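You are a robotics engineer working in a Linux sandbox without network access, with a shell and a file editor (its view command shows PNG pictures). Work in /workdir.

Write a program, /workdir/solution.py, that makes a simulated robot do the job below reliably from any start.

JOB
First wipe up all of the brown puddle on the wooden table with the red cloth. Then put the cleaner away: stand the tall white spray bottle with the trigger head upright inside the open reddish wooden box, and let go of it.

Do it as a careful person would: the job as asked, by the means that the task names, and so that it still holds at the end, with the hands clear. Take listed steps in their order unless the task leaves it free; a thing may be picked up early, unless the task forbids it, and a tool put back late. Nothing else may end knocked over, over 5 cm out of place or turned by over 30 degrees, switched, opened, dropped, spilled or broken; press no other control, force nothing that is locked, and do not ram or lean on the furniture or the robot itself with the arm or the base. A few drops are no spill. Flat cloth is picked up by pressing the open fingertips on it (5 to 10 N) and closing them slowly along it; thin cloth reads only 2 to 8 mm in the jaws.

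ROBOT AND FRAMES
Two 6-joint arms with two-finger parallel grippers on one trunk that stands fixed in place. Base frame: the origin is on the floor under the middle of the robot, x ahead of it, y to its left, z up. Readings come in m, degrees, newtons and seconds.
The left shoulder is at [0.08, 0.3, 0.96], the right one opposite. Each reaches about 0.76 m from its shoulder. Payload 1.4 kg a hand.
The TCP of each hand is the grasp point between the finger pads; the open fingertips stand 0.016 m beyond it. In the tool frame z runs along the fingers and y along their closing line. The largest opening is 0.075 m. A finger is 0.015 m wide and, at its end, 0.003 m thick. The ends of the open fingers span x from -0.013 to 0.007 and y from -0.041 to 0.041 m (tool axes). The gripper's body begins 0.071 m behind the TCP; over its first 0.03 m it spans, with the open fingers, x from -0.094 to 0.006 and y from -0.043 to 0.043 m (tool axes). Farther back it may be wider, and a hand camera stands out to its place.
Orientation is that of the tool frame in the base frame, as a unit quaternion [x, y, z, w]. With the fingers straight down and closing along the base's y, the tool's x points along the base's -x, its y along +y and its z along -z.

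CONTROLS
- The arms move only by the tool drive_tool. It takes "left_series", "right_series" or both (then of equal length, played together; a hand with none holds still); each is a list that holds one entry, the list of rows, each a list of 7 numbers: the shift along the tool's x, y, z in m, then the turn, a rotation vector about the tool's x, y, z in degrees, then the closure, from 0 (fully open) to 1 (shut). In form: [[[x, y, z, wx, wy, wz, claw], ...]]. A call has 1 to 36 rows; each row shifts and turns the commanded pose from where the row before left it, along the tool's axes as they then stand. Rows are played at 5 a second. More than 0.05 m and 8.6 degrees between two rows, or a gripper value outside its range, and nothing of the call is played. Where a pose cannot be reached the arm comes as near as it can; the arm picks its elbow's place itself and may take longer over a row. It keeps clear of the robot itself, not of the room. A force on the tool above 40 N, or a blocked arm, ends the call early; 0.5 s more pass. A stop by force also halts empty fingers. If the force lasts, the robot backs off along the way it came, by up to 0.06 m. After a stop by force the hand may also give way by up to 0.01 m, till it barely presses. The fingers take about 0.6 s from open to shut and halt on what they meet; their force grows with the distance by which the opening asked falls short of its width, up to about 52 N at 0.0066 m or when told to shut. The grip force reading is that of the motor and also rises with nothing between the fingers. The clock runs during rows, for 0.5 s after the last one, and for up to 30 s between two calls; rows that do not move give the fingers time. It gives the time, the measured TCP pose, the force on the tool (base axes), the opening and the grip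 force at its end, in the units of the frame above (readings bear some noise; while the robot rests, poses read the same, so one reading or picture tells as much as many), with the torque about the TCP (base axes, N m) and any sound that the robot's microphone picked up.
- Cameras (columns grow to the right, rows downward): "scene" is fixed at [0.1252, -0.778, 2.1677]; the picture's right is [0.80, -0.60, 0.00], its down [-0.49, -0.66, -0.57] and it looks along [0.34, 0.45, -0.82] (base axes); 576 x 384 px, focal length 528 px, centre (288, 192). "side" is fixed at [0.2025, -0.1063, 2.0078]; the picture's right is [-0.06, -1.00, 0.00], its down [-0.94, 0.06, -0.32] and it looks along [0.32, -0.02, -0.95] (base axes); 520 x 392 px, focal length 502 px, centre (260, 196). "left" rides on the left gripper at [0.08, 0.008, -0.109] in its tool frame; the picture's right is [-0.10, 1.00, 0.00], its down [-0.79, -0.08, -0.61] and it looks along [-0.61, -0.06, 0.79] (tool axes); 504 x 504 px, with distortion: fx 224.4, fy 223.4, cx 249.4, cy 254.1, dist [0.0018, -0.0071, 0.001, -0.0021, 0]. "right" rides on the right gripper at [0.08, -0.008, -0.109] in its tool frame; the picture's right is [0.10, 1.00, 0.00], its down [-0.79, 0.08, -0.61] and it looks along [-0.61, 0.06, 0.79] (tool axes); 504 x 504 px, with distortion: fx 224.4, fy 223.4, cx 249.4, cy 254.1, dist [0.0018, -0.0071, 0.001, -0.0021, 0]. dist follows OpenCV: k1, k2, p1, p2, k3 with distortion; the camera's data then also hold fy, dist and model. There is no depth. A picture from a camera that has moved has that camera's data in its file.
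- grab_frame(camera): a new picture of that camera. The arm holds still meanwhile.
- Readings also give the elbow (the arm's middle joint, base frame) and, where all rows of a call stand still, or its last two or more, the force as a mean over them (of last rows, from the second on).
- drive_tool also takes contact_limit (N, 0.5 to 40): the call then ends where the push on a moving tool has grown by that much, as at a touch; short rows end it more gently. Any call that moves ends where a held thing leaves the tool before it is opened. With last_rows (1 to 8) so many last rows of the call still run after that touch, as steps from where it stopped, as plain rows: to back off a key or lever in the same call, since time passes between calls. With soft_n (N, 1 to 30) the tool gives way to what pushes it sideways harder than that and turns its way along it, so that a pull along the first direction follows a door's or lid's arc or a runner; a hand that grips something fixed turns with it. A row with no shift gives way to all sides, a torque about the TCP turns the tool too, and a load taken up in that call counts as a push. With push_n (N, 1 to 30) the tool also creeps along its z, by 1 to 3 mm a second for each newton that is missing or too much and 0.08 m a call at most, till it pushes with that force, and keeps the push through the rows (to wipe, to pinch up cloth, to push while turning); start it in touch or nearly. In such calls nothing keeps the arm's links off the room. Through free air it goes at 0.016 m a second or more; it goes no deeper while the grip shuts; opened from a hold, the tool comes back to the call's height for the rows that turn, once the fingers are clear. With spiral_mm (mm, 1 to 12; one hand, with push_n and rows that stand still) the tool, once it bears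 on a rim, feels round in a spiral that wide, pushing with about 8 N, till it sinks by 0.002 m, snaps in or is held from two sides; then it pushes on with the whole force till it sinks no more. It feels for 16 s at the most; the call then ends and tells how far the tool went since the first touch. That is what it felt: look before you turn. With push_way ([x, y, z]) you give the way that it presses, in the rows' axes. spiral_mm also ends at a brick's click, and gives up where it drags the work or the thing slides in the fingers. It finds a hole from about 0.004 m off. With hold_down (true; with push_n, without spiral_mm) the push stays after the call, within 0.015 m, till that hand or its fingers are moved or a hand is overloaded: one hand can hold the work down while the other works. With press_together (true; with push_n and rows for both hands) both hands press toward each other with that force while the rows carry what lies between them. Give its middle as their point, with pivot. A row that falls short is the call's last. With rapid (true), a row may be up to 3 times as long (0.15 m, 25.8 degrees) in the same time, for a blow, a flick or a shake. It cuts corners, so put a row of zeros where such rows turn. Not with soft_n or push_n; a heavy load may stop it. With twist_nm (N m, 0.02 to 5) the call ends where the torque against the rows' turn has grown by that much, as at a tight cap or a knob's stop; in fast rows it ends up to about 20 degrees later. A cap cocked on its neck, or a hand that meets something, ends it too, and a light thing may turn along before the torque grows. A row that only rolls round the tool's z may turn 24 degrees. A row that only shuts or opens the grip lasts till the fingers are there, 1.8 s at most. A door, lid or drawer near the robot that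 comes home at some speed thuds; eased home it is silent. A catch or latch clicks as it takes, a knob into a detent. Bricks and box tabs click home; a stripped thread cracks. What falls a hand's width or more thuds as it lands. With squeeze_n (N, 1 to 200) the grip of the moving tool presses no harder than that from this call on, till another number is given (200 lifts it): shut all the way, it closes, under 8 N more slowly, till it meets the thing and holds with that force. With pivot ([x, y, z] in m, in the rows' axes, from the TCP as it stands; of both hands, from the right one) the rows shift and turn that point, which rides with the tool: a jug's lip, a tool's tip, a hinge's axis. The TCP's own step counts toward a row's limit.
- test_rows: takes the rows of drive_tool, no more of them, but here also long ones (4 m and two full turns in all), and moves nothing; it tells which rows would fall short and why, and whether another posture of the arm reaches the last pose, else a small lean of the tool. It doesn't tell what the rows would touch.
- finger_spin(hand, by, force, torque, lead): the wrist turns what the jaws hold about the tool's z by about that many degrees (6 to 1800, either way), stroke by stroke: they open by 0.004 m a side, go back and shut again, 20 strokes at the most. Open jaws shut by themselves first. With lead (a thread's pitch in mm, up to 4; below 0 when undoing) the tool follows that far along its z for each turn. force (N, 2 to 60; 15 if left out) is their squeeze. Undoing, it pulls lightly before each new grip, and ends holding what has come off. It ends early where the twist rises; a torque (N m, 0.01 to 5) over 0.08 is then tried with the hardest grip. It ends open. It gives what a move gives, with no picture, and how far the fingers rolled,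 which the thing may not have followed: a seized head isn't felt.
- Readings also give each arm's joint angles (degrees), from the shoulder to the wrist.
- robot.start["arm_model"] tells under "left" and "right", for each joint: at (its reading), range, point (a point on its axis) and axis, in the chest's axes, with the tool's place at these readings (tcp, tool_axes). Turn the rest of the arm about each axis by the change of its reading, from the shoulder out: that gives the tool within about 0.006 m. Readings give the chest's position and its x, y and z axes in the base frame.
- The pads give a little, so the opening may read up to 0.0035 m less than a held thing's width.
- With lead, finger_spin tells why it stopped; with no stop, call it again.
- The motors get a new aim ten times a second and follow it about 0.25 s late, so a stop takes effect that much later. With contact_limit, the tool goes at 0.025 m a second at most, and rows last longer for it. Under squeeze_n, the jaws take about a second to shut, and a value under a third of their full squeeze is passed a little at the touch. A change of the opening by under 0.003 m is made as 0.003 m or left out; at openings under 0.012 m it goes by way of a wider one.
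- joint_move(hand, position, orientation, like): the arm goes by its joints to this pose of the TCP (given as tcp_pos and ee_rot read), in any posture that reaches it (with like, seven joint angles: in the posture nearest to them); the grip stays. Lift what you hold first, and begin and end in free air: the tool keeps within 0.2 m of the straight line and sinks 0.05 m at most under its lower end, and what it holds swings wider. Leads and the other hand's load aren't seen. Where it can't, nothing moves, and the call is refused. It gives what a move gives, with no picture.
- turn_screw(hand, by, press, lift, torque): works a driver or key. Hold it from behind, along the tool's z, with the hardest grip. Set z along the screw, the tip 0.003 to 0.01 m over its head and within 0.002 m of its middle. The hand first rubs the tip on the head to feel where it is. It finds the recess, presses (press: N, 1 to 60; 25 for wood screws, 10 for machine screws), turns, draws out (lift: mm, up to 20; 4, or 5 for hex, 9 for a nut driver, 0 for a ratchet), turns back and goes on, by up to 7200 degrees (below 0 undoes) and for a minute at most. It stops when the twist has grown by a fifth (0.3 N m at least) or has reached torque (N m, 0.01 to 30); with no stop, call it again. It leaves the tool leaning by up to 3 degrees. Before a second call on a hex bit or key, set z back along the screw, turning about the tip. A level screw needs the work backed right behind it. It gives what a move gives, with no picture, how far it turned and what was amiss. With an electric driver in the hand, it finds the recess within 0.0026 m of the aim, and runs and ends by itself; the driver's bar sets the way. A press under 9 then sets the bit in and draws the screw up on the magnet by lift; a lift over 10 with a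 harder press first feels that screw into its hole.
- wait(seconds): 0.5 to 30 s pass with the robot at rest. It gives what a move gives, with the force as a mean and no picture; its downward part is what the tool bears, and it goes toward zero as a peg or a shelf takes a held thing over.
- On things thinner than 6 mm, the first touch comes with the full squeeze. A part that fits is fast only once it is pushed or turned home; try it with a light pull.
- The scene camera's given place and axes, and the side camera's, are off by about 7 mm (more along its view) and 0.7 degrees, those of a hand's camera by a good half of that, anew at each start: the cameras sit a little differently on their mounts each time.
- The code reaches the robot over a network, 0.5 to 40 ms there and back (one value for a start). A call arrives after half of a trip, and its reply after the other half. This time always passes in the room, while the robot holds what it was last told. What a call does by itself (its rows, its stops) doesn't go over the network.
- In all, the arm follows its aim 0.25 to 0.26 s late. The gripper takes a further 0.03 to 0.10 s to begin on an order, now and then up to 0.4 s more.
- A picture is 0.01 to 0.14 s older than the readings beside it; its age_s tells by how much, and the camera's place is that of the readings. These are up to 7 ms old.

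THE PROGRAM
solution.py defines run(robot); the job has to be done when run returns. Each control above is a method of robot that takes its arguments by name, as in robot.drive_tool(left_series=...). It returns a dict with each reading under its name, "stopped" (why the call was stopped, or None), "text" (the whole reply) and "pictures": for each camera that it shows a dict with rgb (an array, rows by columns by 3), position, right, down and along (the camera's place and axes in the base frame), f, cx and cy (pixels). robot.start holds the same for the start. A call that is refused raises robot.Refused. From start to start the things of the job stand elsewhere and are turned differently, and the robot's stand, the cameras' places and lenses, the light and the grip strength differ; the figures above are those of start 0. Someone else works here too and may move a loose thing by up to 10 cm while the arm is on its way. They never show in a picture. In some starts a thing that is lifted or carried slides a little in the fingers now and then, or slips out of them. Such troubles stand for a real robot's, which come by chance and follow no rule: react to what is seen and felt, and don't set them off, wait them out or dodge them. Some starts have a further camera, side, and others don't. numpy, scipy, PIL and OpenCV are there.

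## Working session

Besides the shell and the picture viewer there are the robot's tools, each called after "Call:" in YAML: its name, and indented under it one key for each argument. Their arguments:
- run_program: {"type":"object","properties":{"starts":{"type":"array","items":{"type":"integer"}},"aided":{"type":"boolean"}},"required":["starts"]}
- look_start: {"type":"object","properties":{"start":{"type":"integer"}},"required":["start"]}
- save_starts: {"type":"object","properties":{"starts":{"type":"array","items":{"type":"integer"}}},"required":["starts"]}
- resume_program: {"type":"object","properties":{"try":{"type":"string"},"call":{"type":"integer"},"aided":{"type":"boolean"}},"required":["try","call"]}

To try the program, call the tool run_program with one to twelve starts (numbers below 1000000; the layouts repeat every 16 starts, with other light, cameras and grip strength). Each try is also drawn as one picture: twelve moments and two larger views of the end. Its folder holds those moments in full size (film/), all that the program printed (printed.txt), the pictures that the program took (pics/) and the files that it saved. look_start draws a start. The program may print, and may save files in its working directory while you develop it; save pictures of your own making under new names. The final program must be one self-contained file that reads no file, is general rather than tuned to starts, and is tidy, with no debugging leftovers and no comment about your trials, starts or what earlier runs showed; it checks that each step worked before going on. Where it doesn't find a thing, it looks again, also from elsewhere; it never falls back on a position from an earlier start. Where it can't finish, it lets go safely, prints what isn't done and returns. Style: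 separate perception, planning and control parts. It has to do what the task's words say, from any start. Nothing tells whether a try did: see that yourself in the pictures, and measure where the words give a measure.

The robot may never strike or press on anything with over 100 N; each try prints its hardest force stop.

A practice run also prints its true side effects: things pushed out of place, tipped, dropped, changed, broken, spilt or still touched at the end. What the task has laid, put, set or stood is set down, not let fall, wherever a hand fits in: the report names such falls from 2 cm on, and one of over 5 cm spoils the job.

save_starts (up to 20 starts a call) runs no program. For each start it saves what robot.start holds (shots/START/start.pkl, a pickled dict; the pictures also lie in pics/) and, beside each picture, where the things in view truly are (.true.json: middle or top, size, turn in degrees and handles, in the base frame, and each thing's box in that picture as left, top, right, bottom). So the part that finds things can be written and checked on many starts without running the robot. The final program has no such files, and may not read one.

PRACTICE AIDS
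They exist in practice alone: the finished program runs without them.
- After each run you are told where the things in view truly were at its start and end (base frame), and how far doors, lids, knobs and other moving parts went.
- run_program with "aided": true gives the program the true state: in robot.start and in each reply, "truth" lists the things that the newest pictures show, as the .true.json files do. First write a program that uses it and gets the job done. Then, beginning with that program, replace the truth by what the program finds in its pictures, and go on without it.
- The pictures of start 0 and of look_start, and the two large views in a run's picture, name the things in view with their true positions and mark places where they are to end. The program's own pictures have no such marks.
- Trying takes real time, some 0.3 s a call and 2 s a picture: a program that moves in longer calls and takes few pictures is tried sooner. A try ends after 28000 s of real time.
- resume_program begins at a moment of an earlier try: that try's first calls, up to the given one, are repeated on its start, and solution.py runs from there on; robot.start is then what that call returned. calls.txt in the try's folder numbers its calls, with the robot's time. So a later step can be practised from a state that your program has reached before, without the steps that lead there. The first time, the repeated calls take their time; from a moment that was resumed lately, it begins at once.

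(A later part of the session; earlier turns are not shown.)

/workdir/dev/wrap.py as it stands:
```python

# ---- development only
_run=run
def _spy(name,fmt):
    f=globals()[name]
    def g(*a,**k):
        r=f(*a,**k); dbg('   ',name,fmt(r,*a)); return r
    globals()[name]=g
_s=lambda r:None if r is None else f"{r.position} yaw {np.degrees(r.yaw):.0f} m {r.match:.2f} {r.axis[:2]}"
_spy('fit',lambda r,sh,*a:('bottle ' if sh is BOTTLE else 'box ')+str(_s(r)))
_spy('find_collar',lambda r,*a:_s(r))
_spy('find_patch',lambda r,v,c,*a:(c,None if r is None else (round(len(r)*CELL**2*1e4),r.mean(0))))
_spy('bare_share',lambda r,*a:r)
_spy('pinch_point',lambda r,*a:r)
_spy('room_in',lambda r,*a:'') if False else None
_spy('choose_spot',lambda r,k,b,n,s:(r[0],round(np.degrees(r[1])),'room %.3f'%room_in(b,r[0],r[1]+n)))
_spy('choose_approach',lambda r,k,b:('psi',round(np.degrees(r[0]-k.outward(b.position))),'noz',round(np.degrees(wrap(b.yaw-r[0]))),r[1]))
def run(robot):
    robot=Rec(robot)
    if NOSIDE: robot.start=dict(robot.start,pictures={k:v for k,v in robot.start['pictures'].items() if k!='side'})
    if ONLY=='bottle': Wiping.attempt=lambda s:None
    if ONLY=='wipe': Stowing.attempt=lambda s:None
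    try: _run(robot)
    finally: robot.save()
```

```bash
cd /workdir && ls -la . src dev && cat dev/build.sh && wc -l src/*.py && cat dev/head.py src/a_geometry.py
```

```text
.:
total 72
drwxr-xr-x  9 agent agent  4096 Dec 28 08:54 .
drwxr-xr-x 22 root  root   4096 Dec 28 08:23 ..
drwxr-xr-x  2 agent agent  4096 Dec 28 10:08 dev
drwxr-xr-x  2 agent agent  4096 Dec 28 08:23 pics
drwxr-xr-x 41 agent agent  4096 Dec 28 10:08 runs
drwxr-xr-x 78 agent agent  4096 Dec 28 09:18 shots
-rw-r--r--  1 agent agent 33515 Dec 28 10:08 solution.py
drwxr-xr-x  2 agent agent  4096 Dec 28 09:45 src
drwxr-xr-x  3 agent agent  4096 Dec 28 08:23 start0
drwxr-xr-x  2 agent agent  4096 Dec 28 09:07 v

dev:
total 176
drwxr-xr-x 2 agent agent 4096 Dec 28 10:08 .
drwxr-xr-x 9 agent agent 4096 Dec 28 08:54 ..
-rwxr-xr-x 1 agent agent  423 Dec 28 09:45 build.sh
-rw-r--r-- 1 agent agent  855 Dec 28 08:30 cam.py
-rw-r--r-- 1 agent agent  692 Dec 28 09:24 cues.py
-rw-r--r-- 1 agent agent  446 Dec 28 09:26 cues2.py
-rw-r--r-- 1 agent agent  383 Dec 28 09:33 data.py
-rw-r--r-- 1 agent agent 1038 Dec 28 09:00 defl.py
-rw-r--r-- 1 agent agent  768 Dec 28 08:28 e1.py
-rw-r--r-- 1 agent agent 1257 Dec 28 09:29 e10.py
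-rw-r--r-- 1 agent agent  891 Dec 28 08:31 e2.py
-rw-r--r-- 1 agent agent 1445 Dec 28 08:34 e3.py
-rw-r--r-- 1 agent agent 1720 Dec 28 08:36 e4.py
-rw-r--r-- 1 agent agent 1745 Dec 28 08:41 e5.py
-rw-r--r-- 1 agent agent  485 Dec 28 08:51 e6.py
-rw-r--r-- 1 agent agent 3161 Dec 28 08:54 e7.py
-rw-r--r-- 1 agent agent 2338 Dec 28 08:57 e7base.py
-rw-r--r-- 1 agent agent 2520 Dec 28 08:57 e8.py
-rw-r--r-- 1 agent agent  623 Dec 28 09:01 e9.py
-rw-r--r-- 1 agent agent 3069 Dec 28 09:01 e9base.py
-rw-r--r-- 1 agent agent 1009 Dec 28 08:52 gr.py
-rw-r--r-- 1 agent agent  232 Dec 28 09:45 head.py
-rw-r--r-- 1 agent agent 2358 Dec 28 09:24 hist.py
-rw-r--r-- 1 agent agent 2234 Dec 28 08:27 kin.py
-rw-r--r-- 1 agent agent 1323 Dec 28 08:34 kin0.py
-rw-r--r-- 1 agent agent 2662 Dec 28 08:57 lib.py
-rw-r--r-- 1 agent agent  961 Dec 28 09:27 mod.py
-rw-r--r-- 1 agent agent 1072 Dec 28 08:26 montage.py
-rw-r--r-- 1 agent agent  580 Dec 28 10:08 r1.py
-rw-r--r-- 1 agent agent  788 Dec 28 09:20 reach.py
-rw-r--r-- 1 agent agent 1483 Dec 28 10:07 rec.py
-rw-r--r-- 1 agent agent  396 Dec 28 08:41 resid.py
-rw-r--r-- 1 agent agent 5308 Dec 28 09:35 shapefit.py
-rw-r--r-- 1 agent agent 5257 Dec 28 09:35 shapefit2.py
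-rw-r--r-- 1 agent agent  895 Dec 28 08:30 sheet.py
-rw-r--r-- 1 agent agent 1441 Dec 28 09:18 stats.py
-rw-r--r-- 1 agent agent 1051 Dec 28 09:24 tfit.py
-rw-r--r-- 1 agent agent 1176 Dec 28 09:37 tneck.py
-rw-r--r-- 1 agent agent  484 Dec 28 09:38 tpatch.py
-rw-r--r-- 1 agent agent 1146 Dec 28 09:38 vpatch.py
-rw-r--r-- 1 agent agent 1159 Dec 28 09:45 wrap.py
-rw-r--r-- 1 agent agent  505 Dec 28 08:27 zoom.py

src:
total 60
drwxr-xr-x 2 agent agent  4096 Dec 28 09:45 .
drwxr-xr-x 9 agent agent  4096 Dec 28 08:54 ..
-rw-r--r-- 1 agent agent  5022 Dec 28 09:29 a_geometry.py
-rw-r--r-- 1 agent agent 15129 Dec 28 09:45 b_perception.py
-rw-r--r-- 1 agent agent  6824 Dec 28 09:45 c_planning.py
-rw-r--r-- 1 agent agent  4245 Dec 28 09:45 d_control.py
-rw-r--r-- 1 agent agent 11858 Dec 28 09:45 e_job.py
#!/bin/bash
# build.sh final | build.sh ONLY NOSIDE
cd /workdir
python - "$@" <<'PY'
import sys,glob
parts=[open(f).read().strip('\n') for f in ['dev/head.py']+sorted(glob.glob('src/*.py'))]
s='\n\n\n'.join(parts)+'\n'
if sys.argv[1]!='final': s+=f"\nONLY={sys.argv[1]!r}; NOSIDE={len(sys.argv)>2}\n"+open('dev/rec.py').read()+open('dev/wrap.py').read()
compile(s,'solution.py','exec'); open('solution.py','w').write(s)
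PY
  124 src/a_geometry.py
  314 src/b_perception.py
  139 src/c_planning.py
   98 src/d_control.py
  282 src/e_job.py
  957 total
import itertools
from collections import namedtuple
from contextlib import suppress
from functools import cached_property

import cv2
import numpy as np
from numpy import radians as rad
from scipy.spatial.transform import Rotation

# ----------------------------------------------------------------------------
# Geometry and kinematics
# ----------------------------------------------------------------------------

UP = np.array([0.0, 0.0, 1.0])

# The TCP's place; the fingers lean by tilt from straight down toward the azimuth and roll about
# themselves (radians); lift is the upward force that the hand exerts there, in newtons.
Pose = namedtuple("Pose", "position azimuth tilt roll lift", defaults=(0.0, 0.0))


def turn(vector):
    """Rotation matrix of a rotation vector in radians."""
    return cv2.Rodrigues(np.asarray(vector, float))[0]


def turn_vector(matrix):
    return Rotation.from_matrix(matrix).as_rotvec()


def heading(angle):
    return np.array([np.cos(angle), np.sin(angle), 0.0])


def bearing(vector):
    return float(np.arctan2(vector[1], vector[0]))


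def wrap(angle):
    return (angle + np.pi) % (2 * np.pi) - np.pi


def at_height(point, z):
    return np.array([point[0], point[1], z], float)


def level_distance(a, b):
    return np.linalg.norm((a - b)[..., :2], axis=-1)


def shifted(pose, shift):
    return pose._replace(position=pose.position + shift)


def tool_axes(pose):
    down = np.diag([-1.0, 1.0, -1.0])
    return turn(pose.azimuth * UP) @ turn([0, -pose.tilt, 0]) @ down @ turn(pose.roll * UP)


class Kinematics:
    """One arm's chain, built from the model that the robot reports."""

    STIFFNESS = np.array([80.0, 80.0, 80.0, 10.0, 10.0, 10.0])  # of the joints, in N m / rad
    LEAST_ELBOW_BEND = rad(29)

    def __init__(self, start, side):
        model = start["arm_model"][side]
        origin = np.array(start["chest position"])
        frame = np.array(start["chest axes"]).T
        self.real = [i for i, axis in enumerate(model["axis"]) if any(axis)]
        axes = np.array(model["axis"])[self.real] @ frame.T
        self.axes = axes / np.linalg.norm(axes, axis=1, keepdims=True)
        self.points = np.array(model["point"])[self.real] @ frame.T + origin
        self.shoulder = self.points[0]
        self.home = rad(np.array(model["at"])[self.real])
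        limits = rad(np.array(model["range"])[self.real])
        self.low, self.high = limits[:, 0] + rad(2), limits[:, 1] - rad(2)
        self.low[2] = self.LEAST_ELBOW_BEND
        self.tcp = frame @ model["tcp"] + origin
        self.tool = Rotation.from_matrix(frame @ np.array(model["tool_axes"]).T).as_matrix()

    def chain(self, joints):
        """TCP position, tool axes, and each joint's point and axis."""
        rotation, shift = np.eye(3), np.zeros(3)
        points, axes = [], []
        for point, axis, angle in zip(self.points, self.axes, joints - self.home):
            points.append(rotation @ point + shift)
            axes.append(rotation @ axis)
            step = turn(axis * angle)
            shift = shift + rotation @ (point - step @ point)
            rotation = rotation @ step
        return rotation @ self.tcp + shift, rotation @ self.tool, np.array(points), np.array(axes)

    def solve(self, pose):
        """Joint angles for a pose, or None where it is out of reach."""
        joints = self.home.copy()
        for _ in range(40):
            tcp, tool, points, axes = self.chain(joints)
            error = np.r_[pose.position - tcp, 0.25 * turn_vector(tool_axes(pose) @ tool.T)]
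            if np.linalg.norm(error) < 2e-4:
                return joints
            jacobian = np.vstack([np.cross(axes, tcp - points).T, 0.25 * axes.T])
            step = np.linalg.solve(jacobian.T @ jacobian + 1e-5 * np.eye(6), jacobian.T @ error)
            moved = np.clip(joints + step * min(1.0, 0.5 / np.abs(step).max()), self.low, self.high)
            if np.abs(moved - joints).max() < 1e-4:
                break
            joints = moved
        return None

    def aim_for(self, pose):
        """The angles to which the soft joints must be sent so that the hand exerts its force."""
        joints = self.solve(pose)
        if joints is None:
            return None
        tcp, _, points, axes = self.chain(joints)
        return joints + np.cross(axes, tcp - points) @ UP * pose.lift / self.STIFFNESS

    def outward(self, point):
        """The azimuth from the shoulder to a point."""
        return bearing(point - self.shoulder)

    def reach(self, height, tilt, swivel=0.0, roll=0.0):
        """How far from the shoulder the TCP gets with the hand swivelled from straight outward."""
        near, far = 0.4, 0.8
        while far - near > 0.002:
            middle = (near + far) / 2
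            pose = Pose(at_height(self.shoulder + middle * heading(0), height), swivel, tilt, roll)
            near, far = (near, middle) if self.solve(pose) is None else (middle, far)
        return near - 0.002

    def within(self, distance, point):
        """The point, drawn toward the shoulder till it is no farther from it than this."""
        excess = max(0.0, level_distance(point, self.shoulder) - distance)
        return point - excess * heading(self.outward(point))
```

```bash
cd /workdir && cat src/b_perception.py
```

```text
# ----------------------------------------------------------------------------
# Perception
# ----------------------------------------------------------------------------

TABLE_HEIGHT = 0.88
WORK_AREA = ((0.44, 0.88), (-0.70, 0.70))  # the part of the table within the arms' reach
CELL = 0.002  # of the maps of the table top

BOX_HALF = np.array([0.10, 0.14])
BOX_HEIGHT = 0.07
BOX_WALL = 0.013
BOTTLE_HALF = np.array([0.052, 0.029])  # along and across the nozzle's direction
COLLAR_HEIGHT = 0.219
# Height, half length and half width of the bottle from its label up, and of its collar.
BOTTLE_PROFILE = np.array([(110, 52, 29), (120, 48, 27.3), (145, 34.7, 20.2), (172, 19.7, 19),
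                           (180, 15.7, 16), (187, 13.5, 13.5), (210, 13.5, 13.5)]) / 1000
COLLAR_PROFILE = np.array([(210, 16, 16), (228, 16, 16)]) / 1000
LINK_RADIUS = 0.055

LEAST_AREA = {"cloth": 25e-4, "puddle": 1.5e-4}
LEAST_MATCH = 0.15
LEAST_OUTLINE_MATCH = 0.68


def ramp(value, zero, one):
    return np.clip((value - zero) / (one - zero), 0.0, 1.0)


def grid(x_range, y_range, step, z):
    x, y = np.meshgrid(np.arange(*x_range, step), np.arange(*y_range, step), indexing="ij")
    return np.stack([x, y, np.full_like(x, z)], -1)


def around(point, radius):
    return (point[0] - radius, point[0] + radius), (point[1] - radius, point[1] + radius)


class View:
    """A picture with its camera, and its colours told apart against the table's wood."""

    def __init__(self, picture):
        self.position = np.array(picture["position"])
        self.axes = np.array([picture["right"], picture["down"], picture["along"]])
        self.focal = np.array([picture["f"], picture.get("fy", picture["f"])])
        self.centre = np.array([picture["cx"], picture["cy"]])
        self.rgb = np.ascontiguousarray(picture["rgb"], np.uint8)
        if "dist" in picture:
            lens = np.vstack([np.c_[np.diag(self.focal), self.centre], [0, 0, 1]])
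            self.rgb = cv2.undistort(self.rgb, lens, np.array(picture["dist"], float))
        red, green, blue = cv2.split(np.log(cv2.GaussianBlur(self.rgb.astype(np.float32), (0, 0), 0.6) + 4))
        self.tones = np.dstack([red - green, green - blue, green])

    def project(self, points):
        local = (points - self.position) @ self.axes.T
        pixels = self.centre + self.focal * local[..., :2] / np.maximum(local[..., 2:], 1e-3)
        return np.clip(pixels, -4000, 4000).astype(np.float32)

    def sample(self, image, points):
        """The image's values where a 2-D array of points appears; 0 outside the picture."""
        return cv2.remap(image, self.project(points), None, cv2.INTER_LINEAR)

    def steepness(self, points):
        """Sine of the angle at which the camera looks down on points."""
        sight = self.position - points
        return sight[..., 2] / np.linalg.norm(sight, axis=-1)

    def onto(self, pixels, origin, normal):
        """Where the rays through pixels meet a plane."""
        rays = np.c_[(pixels - self.centre) / self.focal, np.ones(len(pixels))] @ self.axes
        return self.position + rays * ((origin - self.position) @ normal / (rays @ normal))[:, None]

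    @cached_property
    def colours(self):
        """How well each pixel fits each colour of the job, from 0 to 1."""
        cells = grid(*WORK_AREA, 0.01, TABLE_HEIGHT)
        top = self.sample(self.tones, cells)[self.steepness(cells) > 0.35]
        wooden = top[(top[:, 0] > 0) & (top[:, 0] < 0.4) & (top[:, 1] > 0.22) & (top[:, 2] > 4.2)]
        wood = np.median(wooden, 0) if len(wooden) > 50 else np.float32([0.21, 0.38, 5.0])
        red, yellow, light = cv2.split(self.tones - wood)
        grey = ramp(yellow, -0.2, -0.28) * ramp(red, 0.0, -0.08)
        return {
            "wood": ramp(np.hypot(red, yellow), 0.13, 0.07) * ramp(light, -0.7, -0.45),
            "cloth": ramp(red, 0.3, 0.44) * ramp(yellow, -0.08, -0.16) * ramp(light + red, -0.65, -0.45),
            "puddle": (ramp(0.5 * red + 0.87 * yellow, 0.06, 0.22) * ramp(light, -0.45, -0.3)
                       * ramp(abs(0.87 * red - 0.5 * yellow), 0.11, 0.06)),
            "box": ramp(red, 0.1, 0.2) * ramp(abs(red - 0.7 * yellow - 0.3), 0.24, 0.15),
            "grey": grey,
            "white": grey * ramp(light, -0.45, -0.2) * ramp(yellow, -0.55, -0.45),
            "teal": ramp(red, -0.3, -0.55) * ramp(abs(yellow + 0.29), 0.2, 0.12),
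        }

    def covered_by(self, links):
        """1 where the robot's links, given as pairs of points, may be in the picture."""
        mask = np.zeros(self.rgb.shape[:2], np.float32)
        for link in links:
            depth = ((link - self.position) @ self.axes[2]).min()
            if depth > 0.1:
                ends = self.project(link).astype(int).tolist()
                cv2.line(mask, *ends, 1.0, int(2 * LINK_RADIUS * self.focal[0] / depth))
        return mask


def disc(radius):
    size = 2 * round(radius / CELL) + 1
    return cv2.getStructuringElement(cv2.MORPH_ELLIPSE, (size, size))


def find_patch(view, colour, area, height):
    """The points of the largest patch of a colour on the bare wood of an area, or None.

    Pieces that lie close together count as one patch, since glare may cut through it.
    """
    cells = grid(*area, CELL, height)
    mask = np.uint8((view.sample(view.colours[colour], cells) > 0.5) & (view.steepness(cells) > 0.2))
    mask = cv2.morphologyEx(cv2.morphologyEx(mask, cv2.MORPH_OPEN, disc(0.004)), cv2.MORPH_CLOSE, disc(0.012))
    wood, box = (view.sample(view.colours[name], cells) for name in ("wood", "box"))
    count, labels = cv2.connectedComponents(cv2.dilate(mask, disc(0.02)))
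    patches = []
    for label in range(1, count):
        border = cv2.morphologyEx(np.uint8(labels == label), cv2.MORPH_GRADIENT, disc(0.004)) > 0
        patch = cells[(labels == label) & (mask > 0)]
        if len(patch) * CELL ** 2 > LEAST_AREA[colour] and wood[border].mean() > max(0.3, 3 * box[border].mean()):
            patches.append(patch)
    return max(patches, key=len, default=None)


def bare_share(view, points):
    """How much of these points of the table shows bare wood."""
    return float(view.sample(view.colours["wood"], points[None]).mean())


def rings(*levels, count=24):
    """Points of level ellipses, each given as (height, half length, half width)."""
    angle = np.linspace(0, 2 * np.pi, count, endpoint=False)
    return np.vstack([np.c_[a * np.cos(angle), b * np.sin(angle), np.full(count, z)] for z, a, b in levels])


def slab(half_width, *profile):
    """Corners of a part with this (x, z) profile."""
    return np.array([(x, y, z) for x, z in profile for y in (-half_width, half_width)])


class Shape:
    """A rigid thing made of convex parts, each of one paint, that stands on its origin."""

    def __init__(self, *parts):
        self.paints = [paint for paint, _ in parts]
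        self.parts = [points for _, points in parts]

    def draw(self, view, position, rotation):
        """A picture that holds, for each pixel, the paint seen there (0 for none)."""
        image = np.zeros(view.rgb.shape[:2], np.uint8)
        parts = [points @ rotation.T + position for points in self.parts]
        for i in np.argsort([-np.linalg.norm(points.mean(0) - view.position) for points in parts]):
            hull = cv2.convexHull(view.project(parts[i]))
            cv2.fillConvexPoly(image, np.round(hull * 16).astype(np.int32), self.paints[i], shift=4)
        return image

    def probes(self):
        """Points spread through the parts, with their paints."""
        for paint, points in zip(self.paints, self.parts):
            for point in points[::max(1, len(points) // 7)]:
                yield paint, 0.8 * point + 0.2 * points.mean(0)


WHITE, TEAL, LABEL, CHERRY = 1, 2, 3, 4
BOTTLE = Shape(
    (LABEL, rings((0.0, *BOTTLE_HALF), BOTTLE_PROFILE[0])),
    (WHITE, rings(*BOTTLE_PROFILE[:-1])),
    (WHITE, rings(*BOTTLE_PROFILE[-2:])),
    (TEAL, rings(*COLLAR_PROFILE)),
    (TEAL, rings((0.228, 0.011, 0.011), (0.24, 0.011, 0.011))),
    (WHITE, slab(0.013, (0.045, 0.248), (0.045, 0.27), (-0.02, 0.268), (-0.04, 0.25), (-0.04, 0.232))),
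    (TEAL, slab(0.008, (0.046, 0.25), (0.046, 0.268), (0.059, 0.268), (0.059, 0.25))),
    (TEAL, slab(0.005, (0.034, 0.245), (0.041, 0.245), (0.048, 0.225), (0.044, 0.202), (0.04, 0.202))),
)
BOX = Shape((CHERRY, slab(BOX_HALF[1], *[(x, z) for x in (-BOX_HALF[0], BOX_HALF[0]) for z in (0, BOX_HEIGHT)])))


def evidence(view, links):
    """For each paint, a picture of how much each pixel speaks for it or against it.

    Grey pixels may belong to the robot, in front of the thing, and count for little.
    """
    c = view.colours
    white = c["white"] * (1 - view.covered_by(links))
    return {
        WHITE: 1.3 * white - 1 + 0.7 * c["grey"] * (1 - c["teal"]),
        TEAL: 5 * c["teal"] - 1,
        LABEL: 1.2 * np.maximum(white, c["teal"]) - 0.2 - 0.8 * np.maximum(c["wood"], c["box"]),
        CHERRY: 2 * c["box"] - 1 + 0.9 * c["grey"],
    }


# A thing's place and turn, how well the picture bears them out, and the way up along it.
Sighting = namedtuple("Sighting", "position yaw match axis", defaults=(UP,))


def fit(shape, view, links, area, height):
    """Where in an area the upright shape explains the picture best, or None."""
    maps = evidence(view, links)
    places = grid(*area, 0.012, height).reshape(-1, 3)
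    yaws = rad(np.arange(0, 360, 15))
    rough = np.array([sum(view.sample(maps[paint], (places + turn(yaw * UP) @ point)[None])[0]
                          for paint, point in shape.probes()) for yaw in yaws])

    def agreement(pose):
        image = shape.draw(view, at_height(pose, height), turn(pose[2] * UP))
        x, y, w, h = cv2.boundingRect(image)
        window = np.s_[y:y + h, x:x + w]
        return {paint: maps[paint][window][image[window] == paint] for paint in set(shape.paints)}

    def score(pose):
        return sum(float(values.sum()) for values in agreement(pose).values())

    found = []
    for _ in range(3):
        place = places[rough.max(0).argmax()]
        rough[:, np.linalg.norm(places - place, axis=1) < 0.05] = -np.inf
        for pose in sorted((np.r_[place[:2], yaw] for yaw in yaws[::2]), key=score)[-3:]:
            found.append(climb(score, pose, np.array([0.008, 0.008, rad(12)])))
    pose = max(found, key=score)
    match = score(pose) / max(1, sum(values.size for values in agreement(pose).values()))
    return Sighting(at_height(pose, height), wrap(pose[2]), float(match)) if match > LEAST_MATCH else None


def climb(score, start, steps):
    """Pattern search for the nearest peak of a score."""
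    best, value = start, score(start)
    for scale in (1.0, 0.5, 0.25, 0.125):
        improved = True
        while improved:
            improved = False
            for step in np.vstack([np.diag(steps), -np.diag(steps)]) * scale:
                trial = score(best + step)
                if trial > value:
                    best, value, improved = best + step, trial, True
    return best


def find_collar(view, guess, yaw, leeway):
    """The middle of the bottle's collar in a close picture, within the leeway of a guess, or None.

    Teal spots of the collar's size are tried in turn; the one whose outline fits best is taken.
    """
    step = 0.002
    facing = heading(bearing(guess - view.position))
    span = (-leeway - 0.03, leeway + 0.03)
    plane = guess + grid(span, span, step, 0.0) @ np.array([UP, np.cross(UP, facing), facing])
    teal = cv2.blur(view.sample(view.colours["teal"], plane - 0.012 * facing), (13, 7))
    around = np.roll(teal, 10, 0) + np.roll(teal, 15, 1) + np.roll(teal, -15, 1)
    spots = (teal - around)[15:-15, 15:-15].ravel()
    places = plane[15:-15, 15:-15].reshape(-1, 3)
    found = []
    for _ in range(4):
        place = places[spots.argmax()]
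        if spots.max() > 0.1:
            found += [trace_outline(view, place, yaw, lean * facing) for lean in rad([-7, 0, 7])]
        spots[np.linalg.norm(places - place, axis=1) < 0.015] = 0
    found = [sighting for sighting in found if sighting.match > LEAST_OUTLINE_MATCH]
    return max(found, key=lambda sighting: sighting.match, default=None)


def trace_outline(view, collar, yaw, lean):
    """Shift and lean the bottle till its outline lies on the picture's edges."""
    picture = cv2.GaussianBlur(np.sqrt(view.rgb.astype(np.float32)), (0, 0), 0.7)
    expected = np.r_[collar, lean[:2], yaw]
    leeway = np.array([0.03, 0.03, 0.03, rad(2), rad(2), rad(3)])
    state = expected.copy()

    def rotation(state):
        return turn([*state[3:5], 0]) @ turn(state[5] * UP)

    def pixels_of(state, points):
        return view.project(points @ rotation(state).T + state[:3])

    for reach in (14, 12, 10, 8, 7, 6, 5, 4, 4):
        points, normals = outline((view.position - state[:3]) @ rotation(state))
        pixels = pixels_of(state, points)
        normals = (normals @ rotation(state).T @ view.axes.T)[:, :2]
        normals /= np.linalg.norm(normals, axis=1, keepdims=True)
        offsets = np.arange(-reach, reach + 0.1, 0.25)
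        across = np.float32(pixels[:, None] + offsets[:, None] * normals[:, None])
        samples = cv2.remap(picture, across, None, cv2.INTER_CUBIC, borderMode=cv2.BORDER_REPLICATE)
        slope = np.linalg.norm(np.gradient(samples, 0.25, axis=1), axis=2) * np.exp(-0.5 * (offsets / reach) ** 2)
        misses = offsets[slope.argmax(1)]
        weights = ramp(slope.max(1), 0.2, 0.8) / (1 + (misses / (0.35 * reach)) ** 2)
        shifts = np.array([pixels_of(state + nudge, points) - pixels for nudge in 1e-3 * np.eye(6)])
        jacobian = (shifts * normals).sum(2).T / 1e-3
        stiffness = jacobian.T * weights @ jacobian + np.diag((0.3 * reach / leeway) ** 2)
        pull = jacobian.T * weights @ misses + (expected - state) * (0.3 * reach / leeway) ** 2
        state += np.linalg.solve(stiffness, pull)
    return Sighting(state[:3], state[5], float(weights.mean()), rotation(state)[:, 2])


def outline(eye):
    """Points on the edges of the shoulder, neck and collar as seen from the eye, and their normals.

    All are given in the bottle's own axes, from the middle of its collar.
    """
    points, normals = [], []
    for profile in (BOTTLE_PROFILE, COLLAR_PROFILE):
        heights = np.arange(profile[0, 0], profile[-1, 0], 0.002) + 0.001
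        levels = np.transpose([np.interp(heights, profile[:, 0], column) for column in profile.T])
        skin = rings(*levels, count=90).reshape(len(levels), -1, 3) - COLLAR_HEIGHT * UP
        outward = np.cross(np.gradient(skin, axis=1), np.gradient(skin, axis=0))
        seen = ((eye - skin) * outward).sum(2) > 0
        grazed = seen & ~(np.roll(seen, 1, 1) & np.roll(seen, -1, 1))
        points.append(skin[grazed])
        normals.append(outward[grazed])
    height, radius, _ = COLLAR_PROFILE[0]
    outward = np.array([heading(bearing(eye) + angle) for angle in np.linspace(-0.7, 0.7, 15)])
    rim = radius * outward + (height - COLLAR_HEIGHT) * UP
    return np.vstack([*points, rim]), np.vstack([*normals, np.cross(rim - eye, np.cross(UP, outward))])
```

```bash
cd /workdir && cat src/c_planning.py src/d_control.py
```

```text
# ----------------------------------------------------------------------------
# Planning
# ----------------------------------------------------------------------------

FULL_OPENING = 0.075

TABLE_TILTS = rad([38, 40, 42, 44, 46])  # leaning any more, the hand's camera meets the table
TOUCH_HEIGHT = 0.02  # of the TCP when the slanting fingertips rest on the table
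LANE_SPACING = 0.025
WIPE_MARGIN = 0.04

LEVEL = rad(90)
GRIP_HEIGHT = 0.191  # of the TCP above the bottle's foot, at its neck
GRIP_DEPTH = 0.005  # of the neck behind the TCP
# The nozzle's turns from the way of approach at which the fingers miss the trigger, and their opening.
APPROACHES = [(rad(angle), FULL_OPENING) for angle in (0, -25, 25, 180)] + [(rad(-90), 0.05), (rad(90), 0.05)]
SWIVELS = rad(np.arange(-45, 46, 5))


def between(poses, pace):
    """Poses for one row each along straight lines through the given ones, without the first."""
    steps = []
    for start, end in zip(poses, poses[1:]):
        a, b = np.hstack(start), np.hstack(end)
        change = np.abs(b - a)
        count = max(np.linalg.norm(change[:3]) / pace, change[3:6].max() / rad(6), change[6] / 1.2, 1)
        steps += [Pose(row[:3], *row[3:]) for row in np.linspace(a, b, int(np.ceil(count)) + 1)[1:]]
    return steps


def closing(start, end, rows):
    """Openings for one row each, with two more rows for the fingers to arrive."""
    return [*np.linspace(start, end, rows + 1)[1:].tolist(), end, end]


def first_reachable(kinematics, poses):
    """The first of the poses that is within reach; failing that, the last."""
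    return next((pose for pose in poses if kinematics.solve(pose) is not None), poses[-1])


def resting(kinematics):
    """A pose off the table and out of the fixed cameras' way."""
    return Pose(at_height(kinematics.shoulder + 0.25 * heading(0), 1.02), 0.0, rad(20))


def lookouts(kinematics):
    """Poses short of the table from which the hand's camera overlooks it."""
    return [Pose(at_height(kinematics.shoulder + 0.27 * heading(azimuth), 1.22), azimuth, rad(22))
            for azimuth in rad([0, -25, 25])]


def looking_down_on(kinematics, point):
    """A pose with the hand rolled aside, so that its camera sees a point from above."""
    azimuth = kinematics.outward(point)
    return Pose(at_height(kinematics.within(0.6, point - 0.12 * heading(azimuth)), 1.04), azimuth, rad(42), rad(85))


def looking_ahead_at(kinematics, point):
    """A pose just short of a point, with the hand's camera on it."""
    azimuth = kinematics.outward(point)
    return Pose(at_height(kinematics.within(0.54, point - 0.07 * heading(azimuth)), 1.02), azimuth, rad(35))


def slanting(kinematics, point, press=0.0):
    """The steepest pose that gets the fingertips to a point, or as near to it as they come."""
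    point = kinematics.within(kinematics.reach(point[2], TABLE_TILTS[-1]), point)
    azimuth = kinematics.outward(point)
    return first_reachable(kinematics, [Pose(point, azimuth, tilt, lift=-press) for tilt in TABLE_TILTS])


def pinch_point(kinematics, cloth, bottle):
    """A point well inside the cloth that the hand reaches with ease and clear of the bottle."""
    hull = cv2.convexHull(np.float32(cloth[:, :2]))
    points = cloth[::5]
    depth = np.array([cv2.pointPolygonTest(hull, point[:2].tolist(), True) for point in points])
    radius = level_distance(points, kinematics.shoulder)
    easy = kinematics.reach(points[0, 2] + TOUCH_HEIGHT, TABLE_TILTS[0])
    merit = np.minimum(depth, 0.055) - 1.2 * np.maximum(radius - easy, 0) - 0.1 * level_distance(points, cloth.mean(0))
    if bottle is not None:
        hand = [points + (kinematics.shoulder - points) * (back / radius)[:, None] for back in (0, 0.08, 0.16, 0.24)]
        merit -= np.maximum(0.15 - level_distance(np.array(hand), bottle.position).min(0), 0)
    return points[merit.argmax()]


def wiping_lanes(kinematics, stain, height):
    """Corners of a zigzag over the stain and its margin, from the far side to the near one."""
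    radii = level_distance(stain, kinematics.shoulder)
    azimuths = [kinematics.outward(point) for point in stain]
    far = min(radii.max() + WIPE_MARGIN / 2, kinematics.reach(height, TABLE_TILTS[-1]))
    near = min(radii.min(), far) - WIPE_MARGIN
    ends = [min(azimuths) - WIPE_MARGIN / near, max(azimuths) + WIPE_MARGIN / near]
    corners = []
    for radius in np.linspace(far, near, int(np.ceil((far - near) / LANE_SPACING)) + 1):
        corners += [at_height(kinematics.shoulder + radius * heading(azimuth), height) for azimuth in ends]
        ends.reverse()
    return corners


def holding(foot, azimuth, roll=0.0, lift=0.0, lean=0.0):
    """The pose in which the level hand has the neck of a bottle with its foot at this place."""
    up_the_bottle = np.cos(lean) * UP - np.sin(lean) * heading(azimuth)
    return Pose(foot + GRIP_HEIGHT * up_the_bottle + GRIP_DEPTH * heading(azimuth), azimuth, LEVEL + lean, roll, lift)


def carrying(kinematics, foot, azimuth, roll, lift):
    """Like holding, but where the arm is too short the bottle leans, with its foot outward."""
    return first_reachable(kinematics, [holding(foot, azimuth, roll, lift, lean) for lean in rad(np.arange(0, 31, 3))])


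def choose_approach(kinematics, bottle):
    """The azimuth from which to come at the bottle's neck, and the fingers' opening."""
    outward = kinematics.outward(bottle.position)
    wanted, opening = min(((wrap(bottle.yaw - nozzle - outward), opening) for nozzle, opening in APPROACHES),
                          key=lambda choice: abs(choice[0]))
    spare = bottle.position + 0.015 * heading(outward) + 0.015 * UP
    poses = [holding(spare, outward + swivel) for swivel in np.linspace(wanted, 0, 10)]
    return first_reachable(kinematics, poses).azimuth, opening


def room_in(box, foot, yaw):
    """The least gap between the box's walls and a bottle in it; below 0 it isn't inside."""
    outline = rings((0.0, *BOTTLE_HALF)) @ turn(yaw * UP).T + foot
    local = (outline - box.position) @ turn(box.yaw * UP)
    return float((BOX_HALF - BOX_WALL - np.abs(local[:, :2])).min())


def choose_spot(kinematics, box, nozzle, swivel):
    """Where in the box to stand the bottle, and the hand's azimuth there.

    The nozzle's turn is counted from the hand's azimuth; the wrist should keep near its swivel.
    """
    middle = box.position + BOX_WALL * UP
    choices = []
    for other in SWIVELS:
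        foot = kinematics.within(kinematics.reach(middle[2] + GRIP_HEIGHT + 0.02, LEVEL, other) - GRIP_DEPTH, middle)
        azimuth = kinematics.outward(foot) + other
        merit = min(room_in(box, foot, azimuth + nozzle), 0.055) - 0.015 * abs(other - swivel) - 0.005 * abs(other)
        choices.append((merit, foot, azimuth))
    return max(choices, key=lambda choice: choice[0])[1:]
# ----------------------------------------------------------------------------
# Control
# ----------------------------------------------------------------------------

BRISK, STEADY, SLOW = 0.03, 0.015, 0.008  # m for each row


class Setback(Exception):
    """A step did not work out."""


class Arm:
    """Moves one hand through poses, and keeps track of the command that the rows build on."""

    def __init__(self, robot, side):
        self.robot, self.side = robot, side
        self.kinematics = Kinematics(robot.start, side)
        self.readings = robot.start
        self.opening = min(self.width, FULL_OPENING)
        self.take_over()

    @property
    def position(self):
        return np.array(self.readings[f"{self.side}_tcp_pos"])

    @property
    def joints(self):
        return rad(np.array(self.readings[f"{self.side}_joint angles"])[self.kinematics.real])

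    @property
    def width(self):
        return self.readings[f"{self.side}_grip_width"]

    def links(self):
        """The upper arm and the forearm, each as its two ends."""
        points = self.kinematics.chain(self.joints)[2]
        return [points[1:3], points[2:4]]

    def take_over(self):
        """Go on from the measured pose, as the robot does after a stop."""
        self.aim = self.joints
        tcp, tool = self.kinematics.chain(self.aim)[:2]
        azimuth = bearing(tool[:, 2] + 0.1 * heading(self.aim[0]))
        pose = Pose(tcp, azimuth, float(np.arccos(-tool[2, 2])))
        self.pose = pose._replace(roll=bearing(tool_axes(pose).T @ tool[:, 0]))

    def jump(self, pose):
        """Go by the joints to a pose in free air; this also sets the command anew."""
        aim = self.kinematics.aim_for(pose)
        if aim is None:
            raise Setback("a pose is out of reach")
        tcp, tool = self.kinematics.chain(aim)[:2]
        like = np.zeros(7)
        like[self.kinematics.real] = np.degrees(aim)
        self.call(self.robot.joint_move, hand=self.side, position=tcp.tolist(),
                  orientation=Rotation.from_matrix(tool).as_quat().tolist(), like=like.tolist())
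        self.aim, self.pose = aim, pose

    def move(self, *poses, pace=BRISK):
        """Go in straight lines through poses."""
        self.play([(pose, self.opening) for pose in between([self.pose, *poses], pace)])

    def grip(self, opening, rows=6):
        """Bring the fingers evenly to an opening and give them time to get there."""
        self.play([(self.pose, width) for width in closing(self.opening, opening, rows)])

    def play(self, steps):
        """Drive through steps, each a pose and an opening of the fingers."""
        aims = [self.kinematics.aim_for(pose) for pose, _ in steps]
        if aims[-1] is None:
            raise Setback("a pose is out of reach")
        rows, last = [], self.aim
        for aim, (_, opening) in zip(aims, steps):
            if aim is not None:
                rows += [row + [1 - opening / FULL_OPENING] for row in self.rows_between(last, aim)]
                last = aim
        self.opening = steps[-1][1]
        for first in range(0, len(rows), 36):
            self.call(self.robot.drive_tool, **{f"{self.side}_series": [rows[first:first + 36]]})
        self.aim, self.pose = last, steps[-1][0]

    def rows_between(self, start, end):
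        """Shifts and turns along the tool's axes that lead from one aim to another."""
        for count in itertools.count(1):
            frames = [self.kinematics.chain(aim)[:2] for aim in np.linspace(start, end, count + 1)]
            rows = np.array([np.r_[tool.T @ (next_tcp - tcp), np.degrees(turn_vector(tool.T @ next_tool))]
                             for (tcp, tool), (next_tcp, next_tool) in zip(frames, frames[1:])])
            if np.linalg.norm(rows[:, :3], axis=1).max() < 0.045 and np.linalg.norm(rows[:, 3:], axis=1).max() < 8:
                return rows.tolist()

    def call(self, control, **arguments):
        try:
            self.readings = control(**arguments)
        except self.robot.Refused as refusal:
            raise Setback(f"the robot refused a move ({refusal})") from refusal
        if self.readings["stopped"]:
            self.take_over()
            raise Setback(self.readings["stopped"])
```

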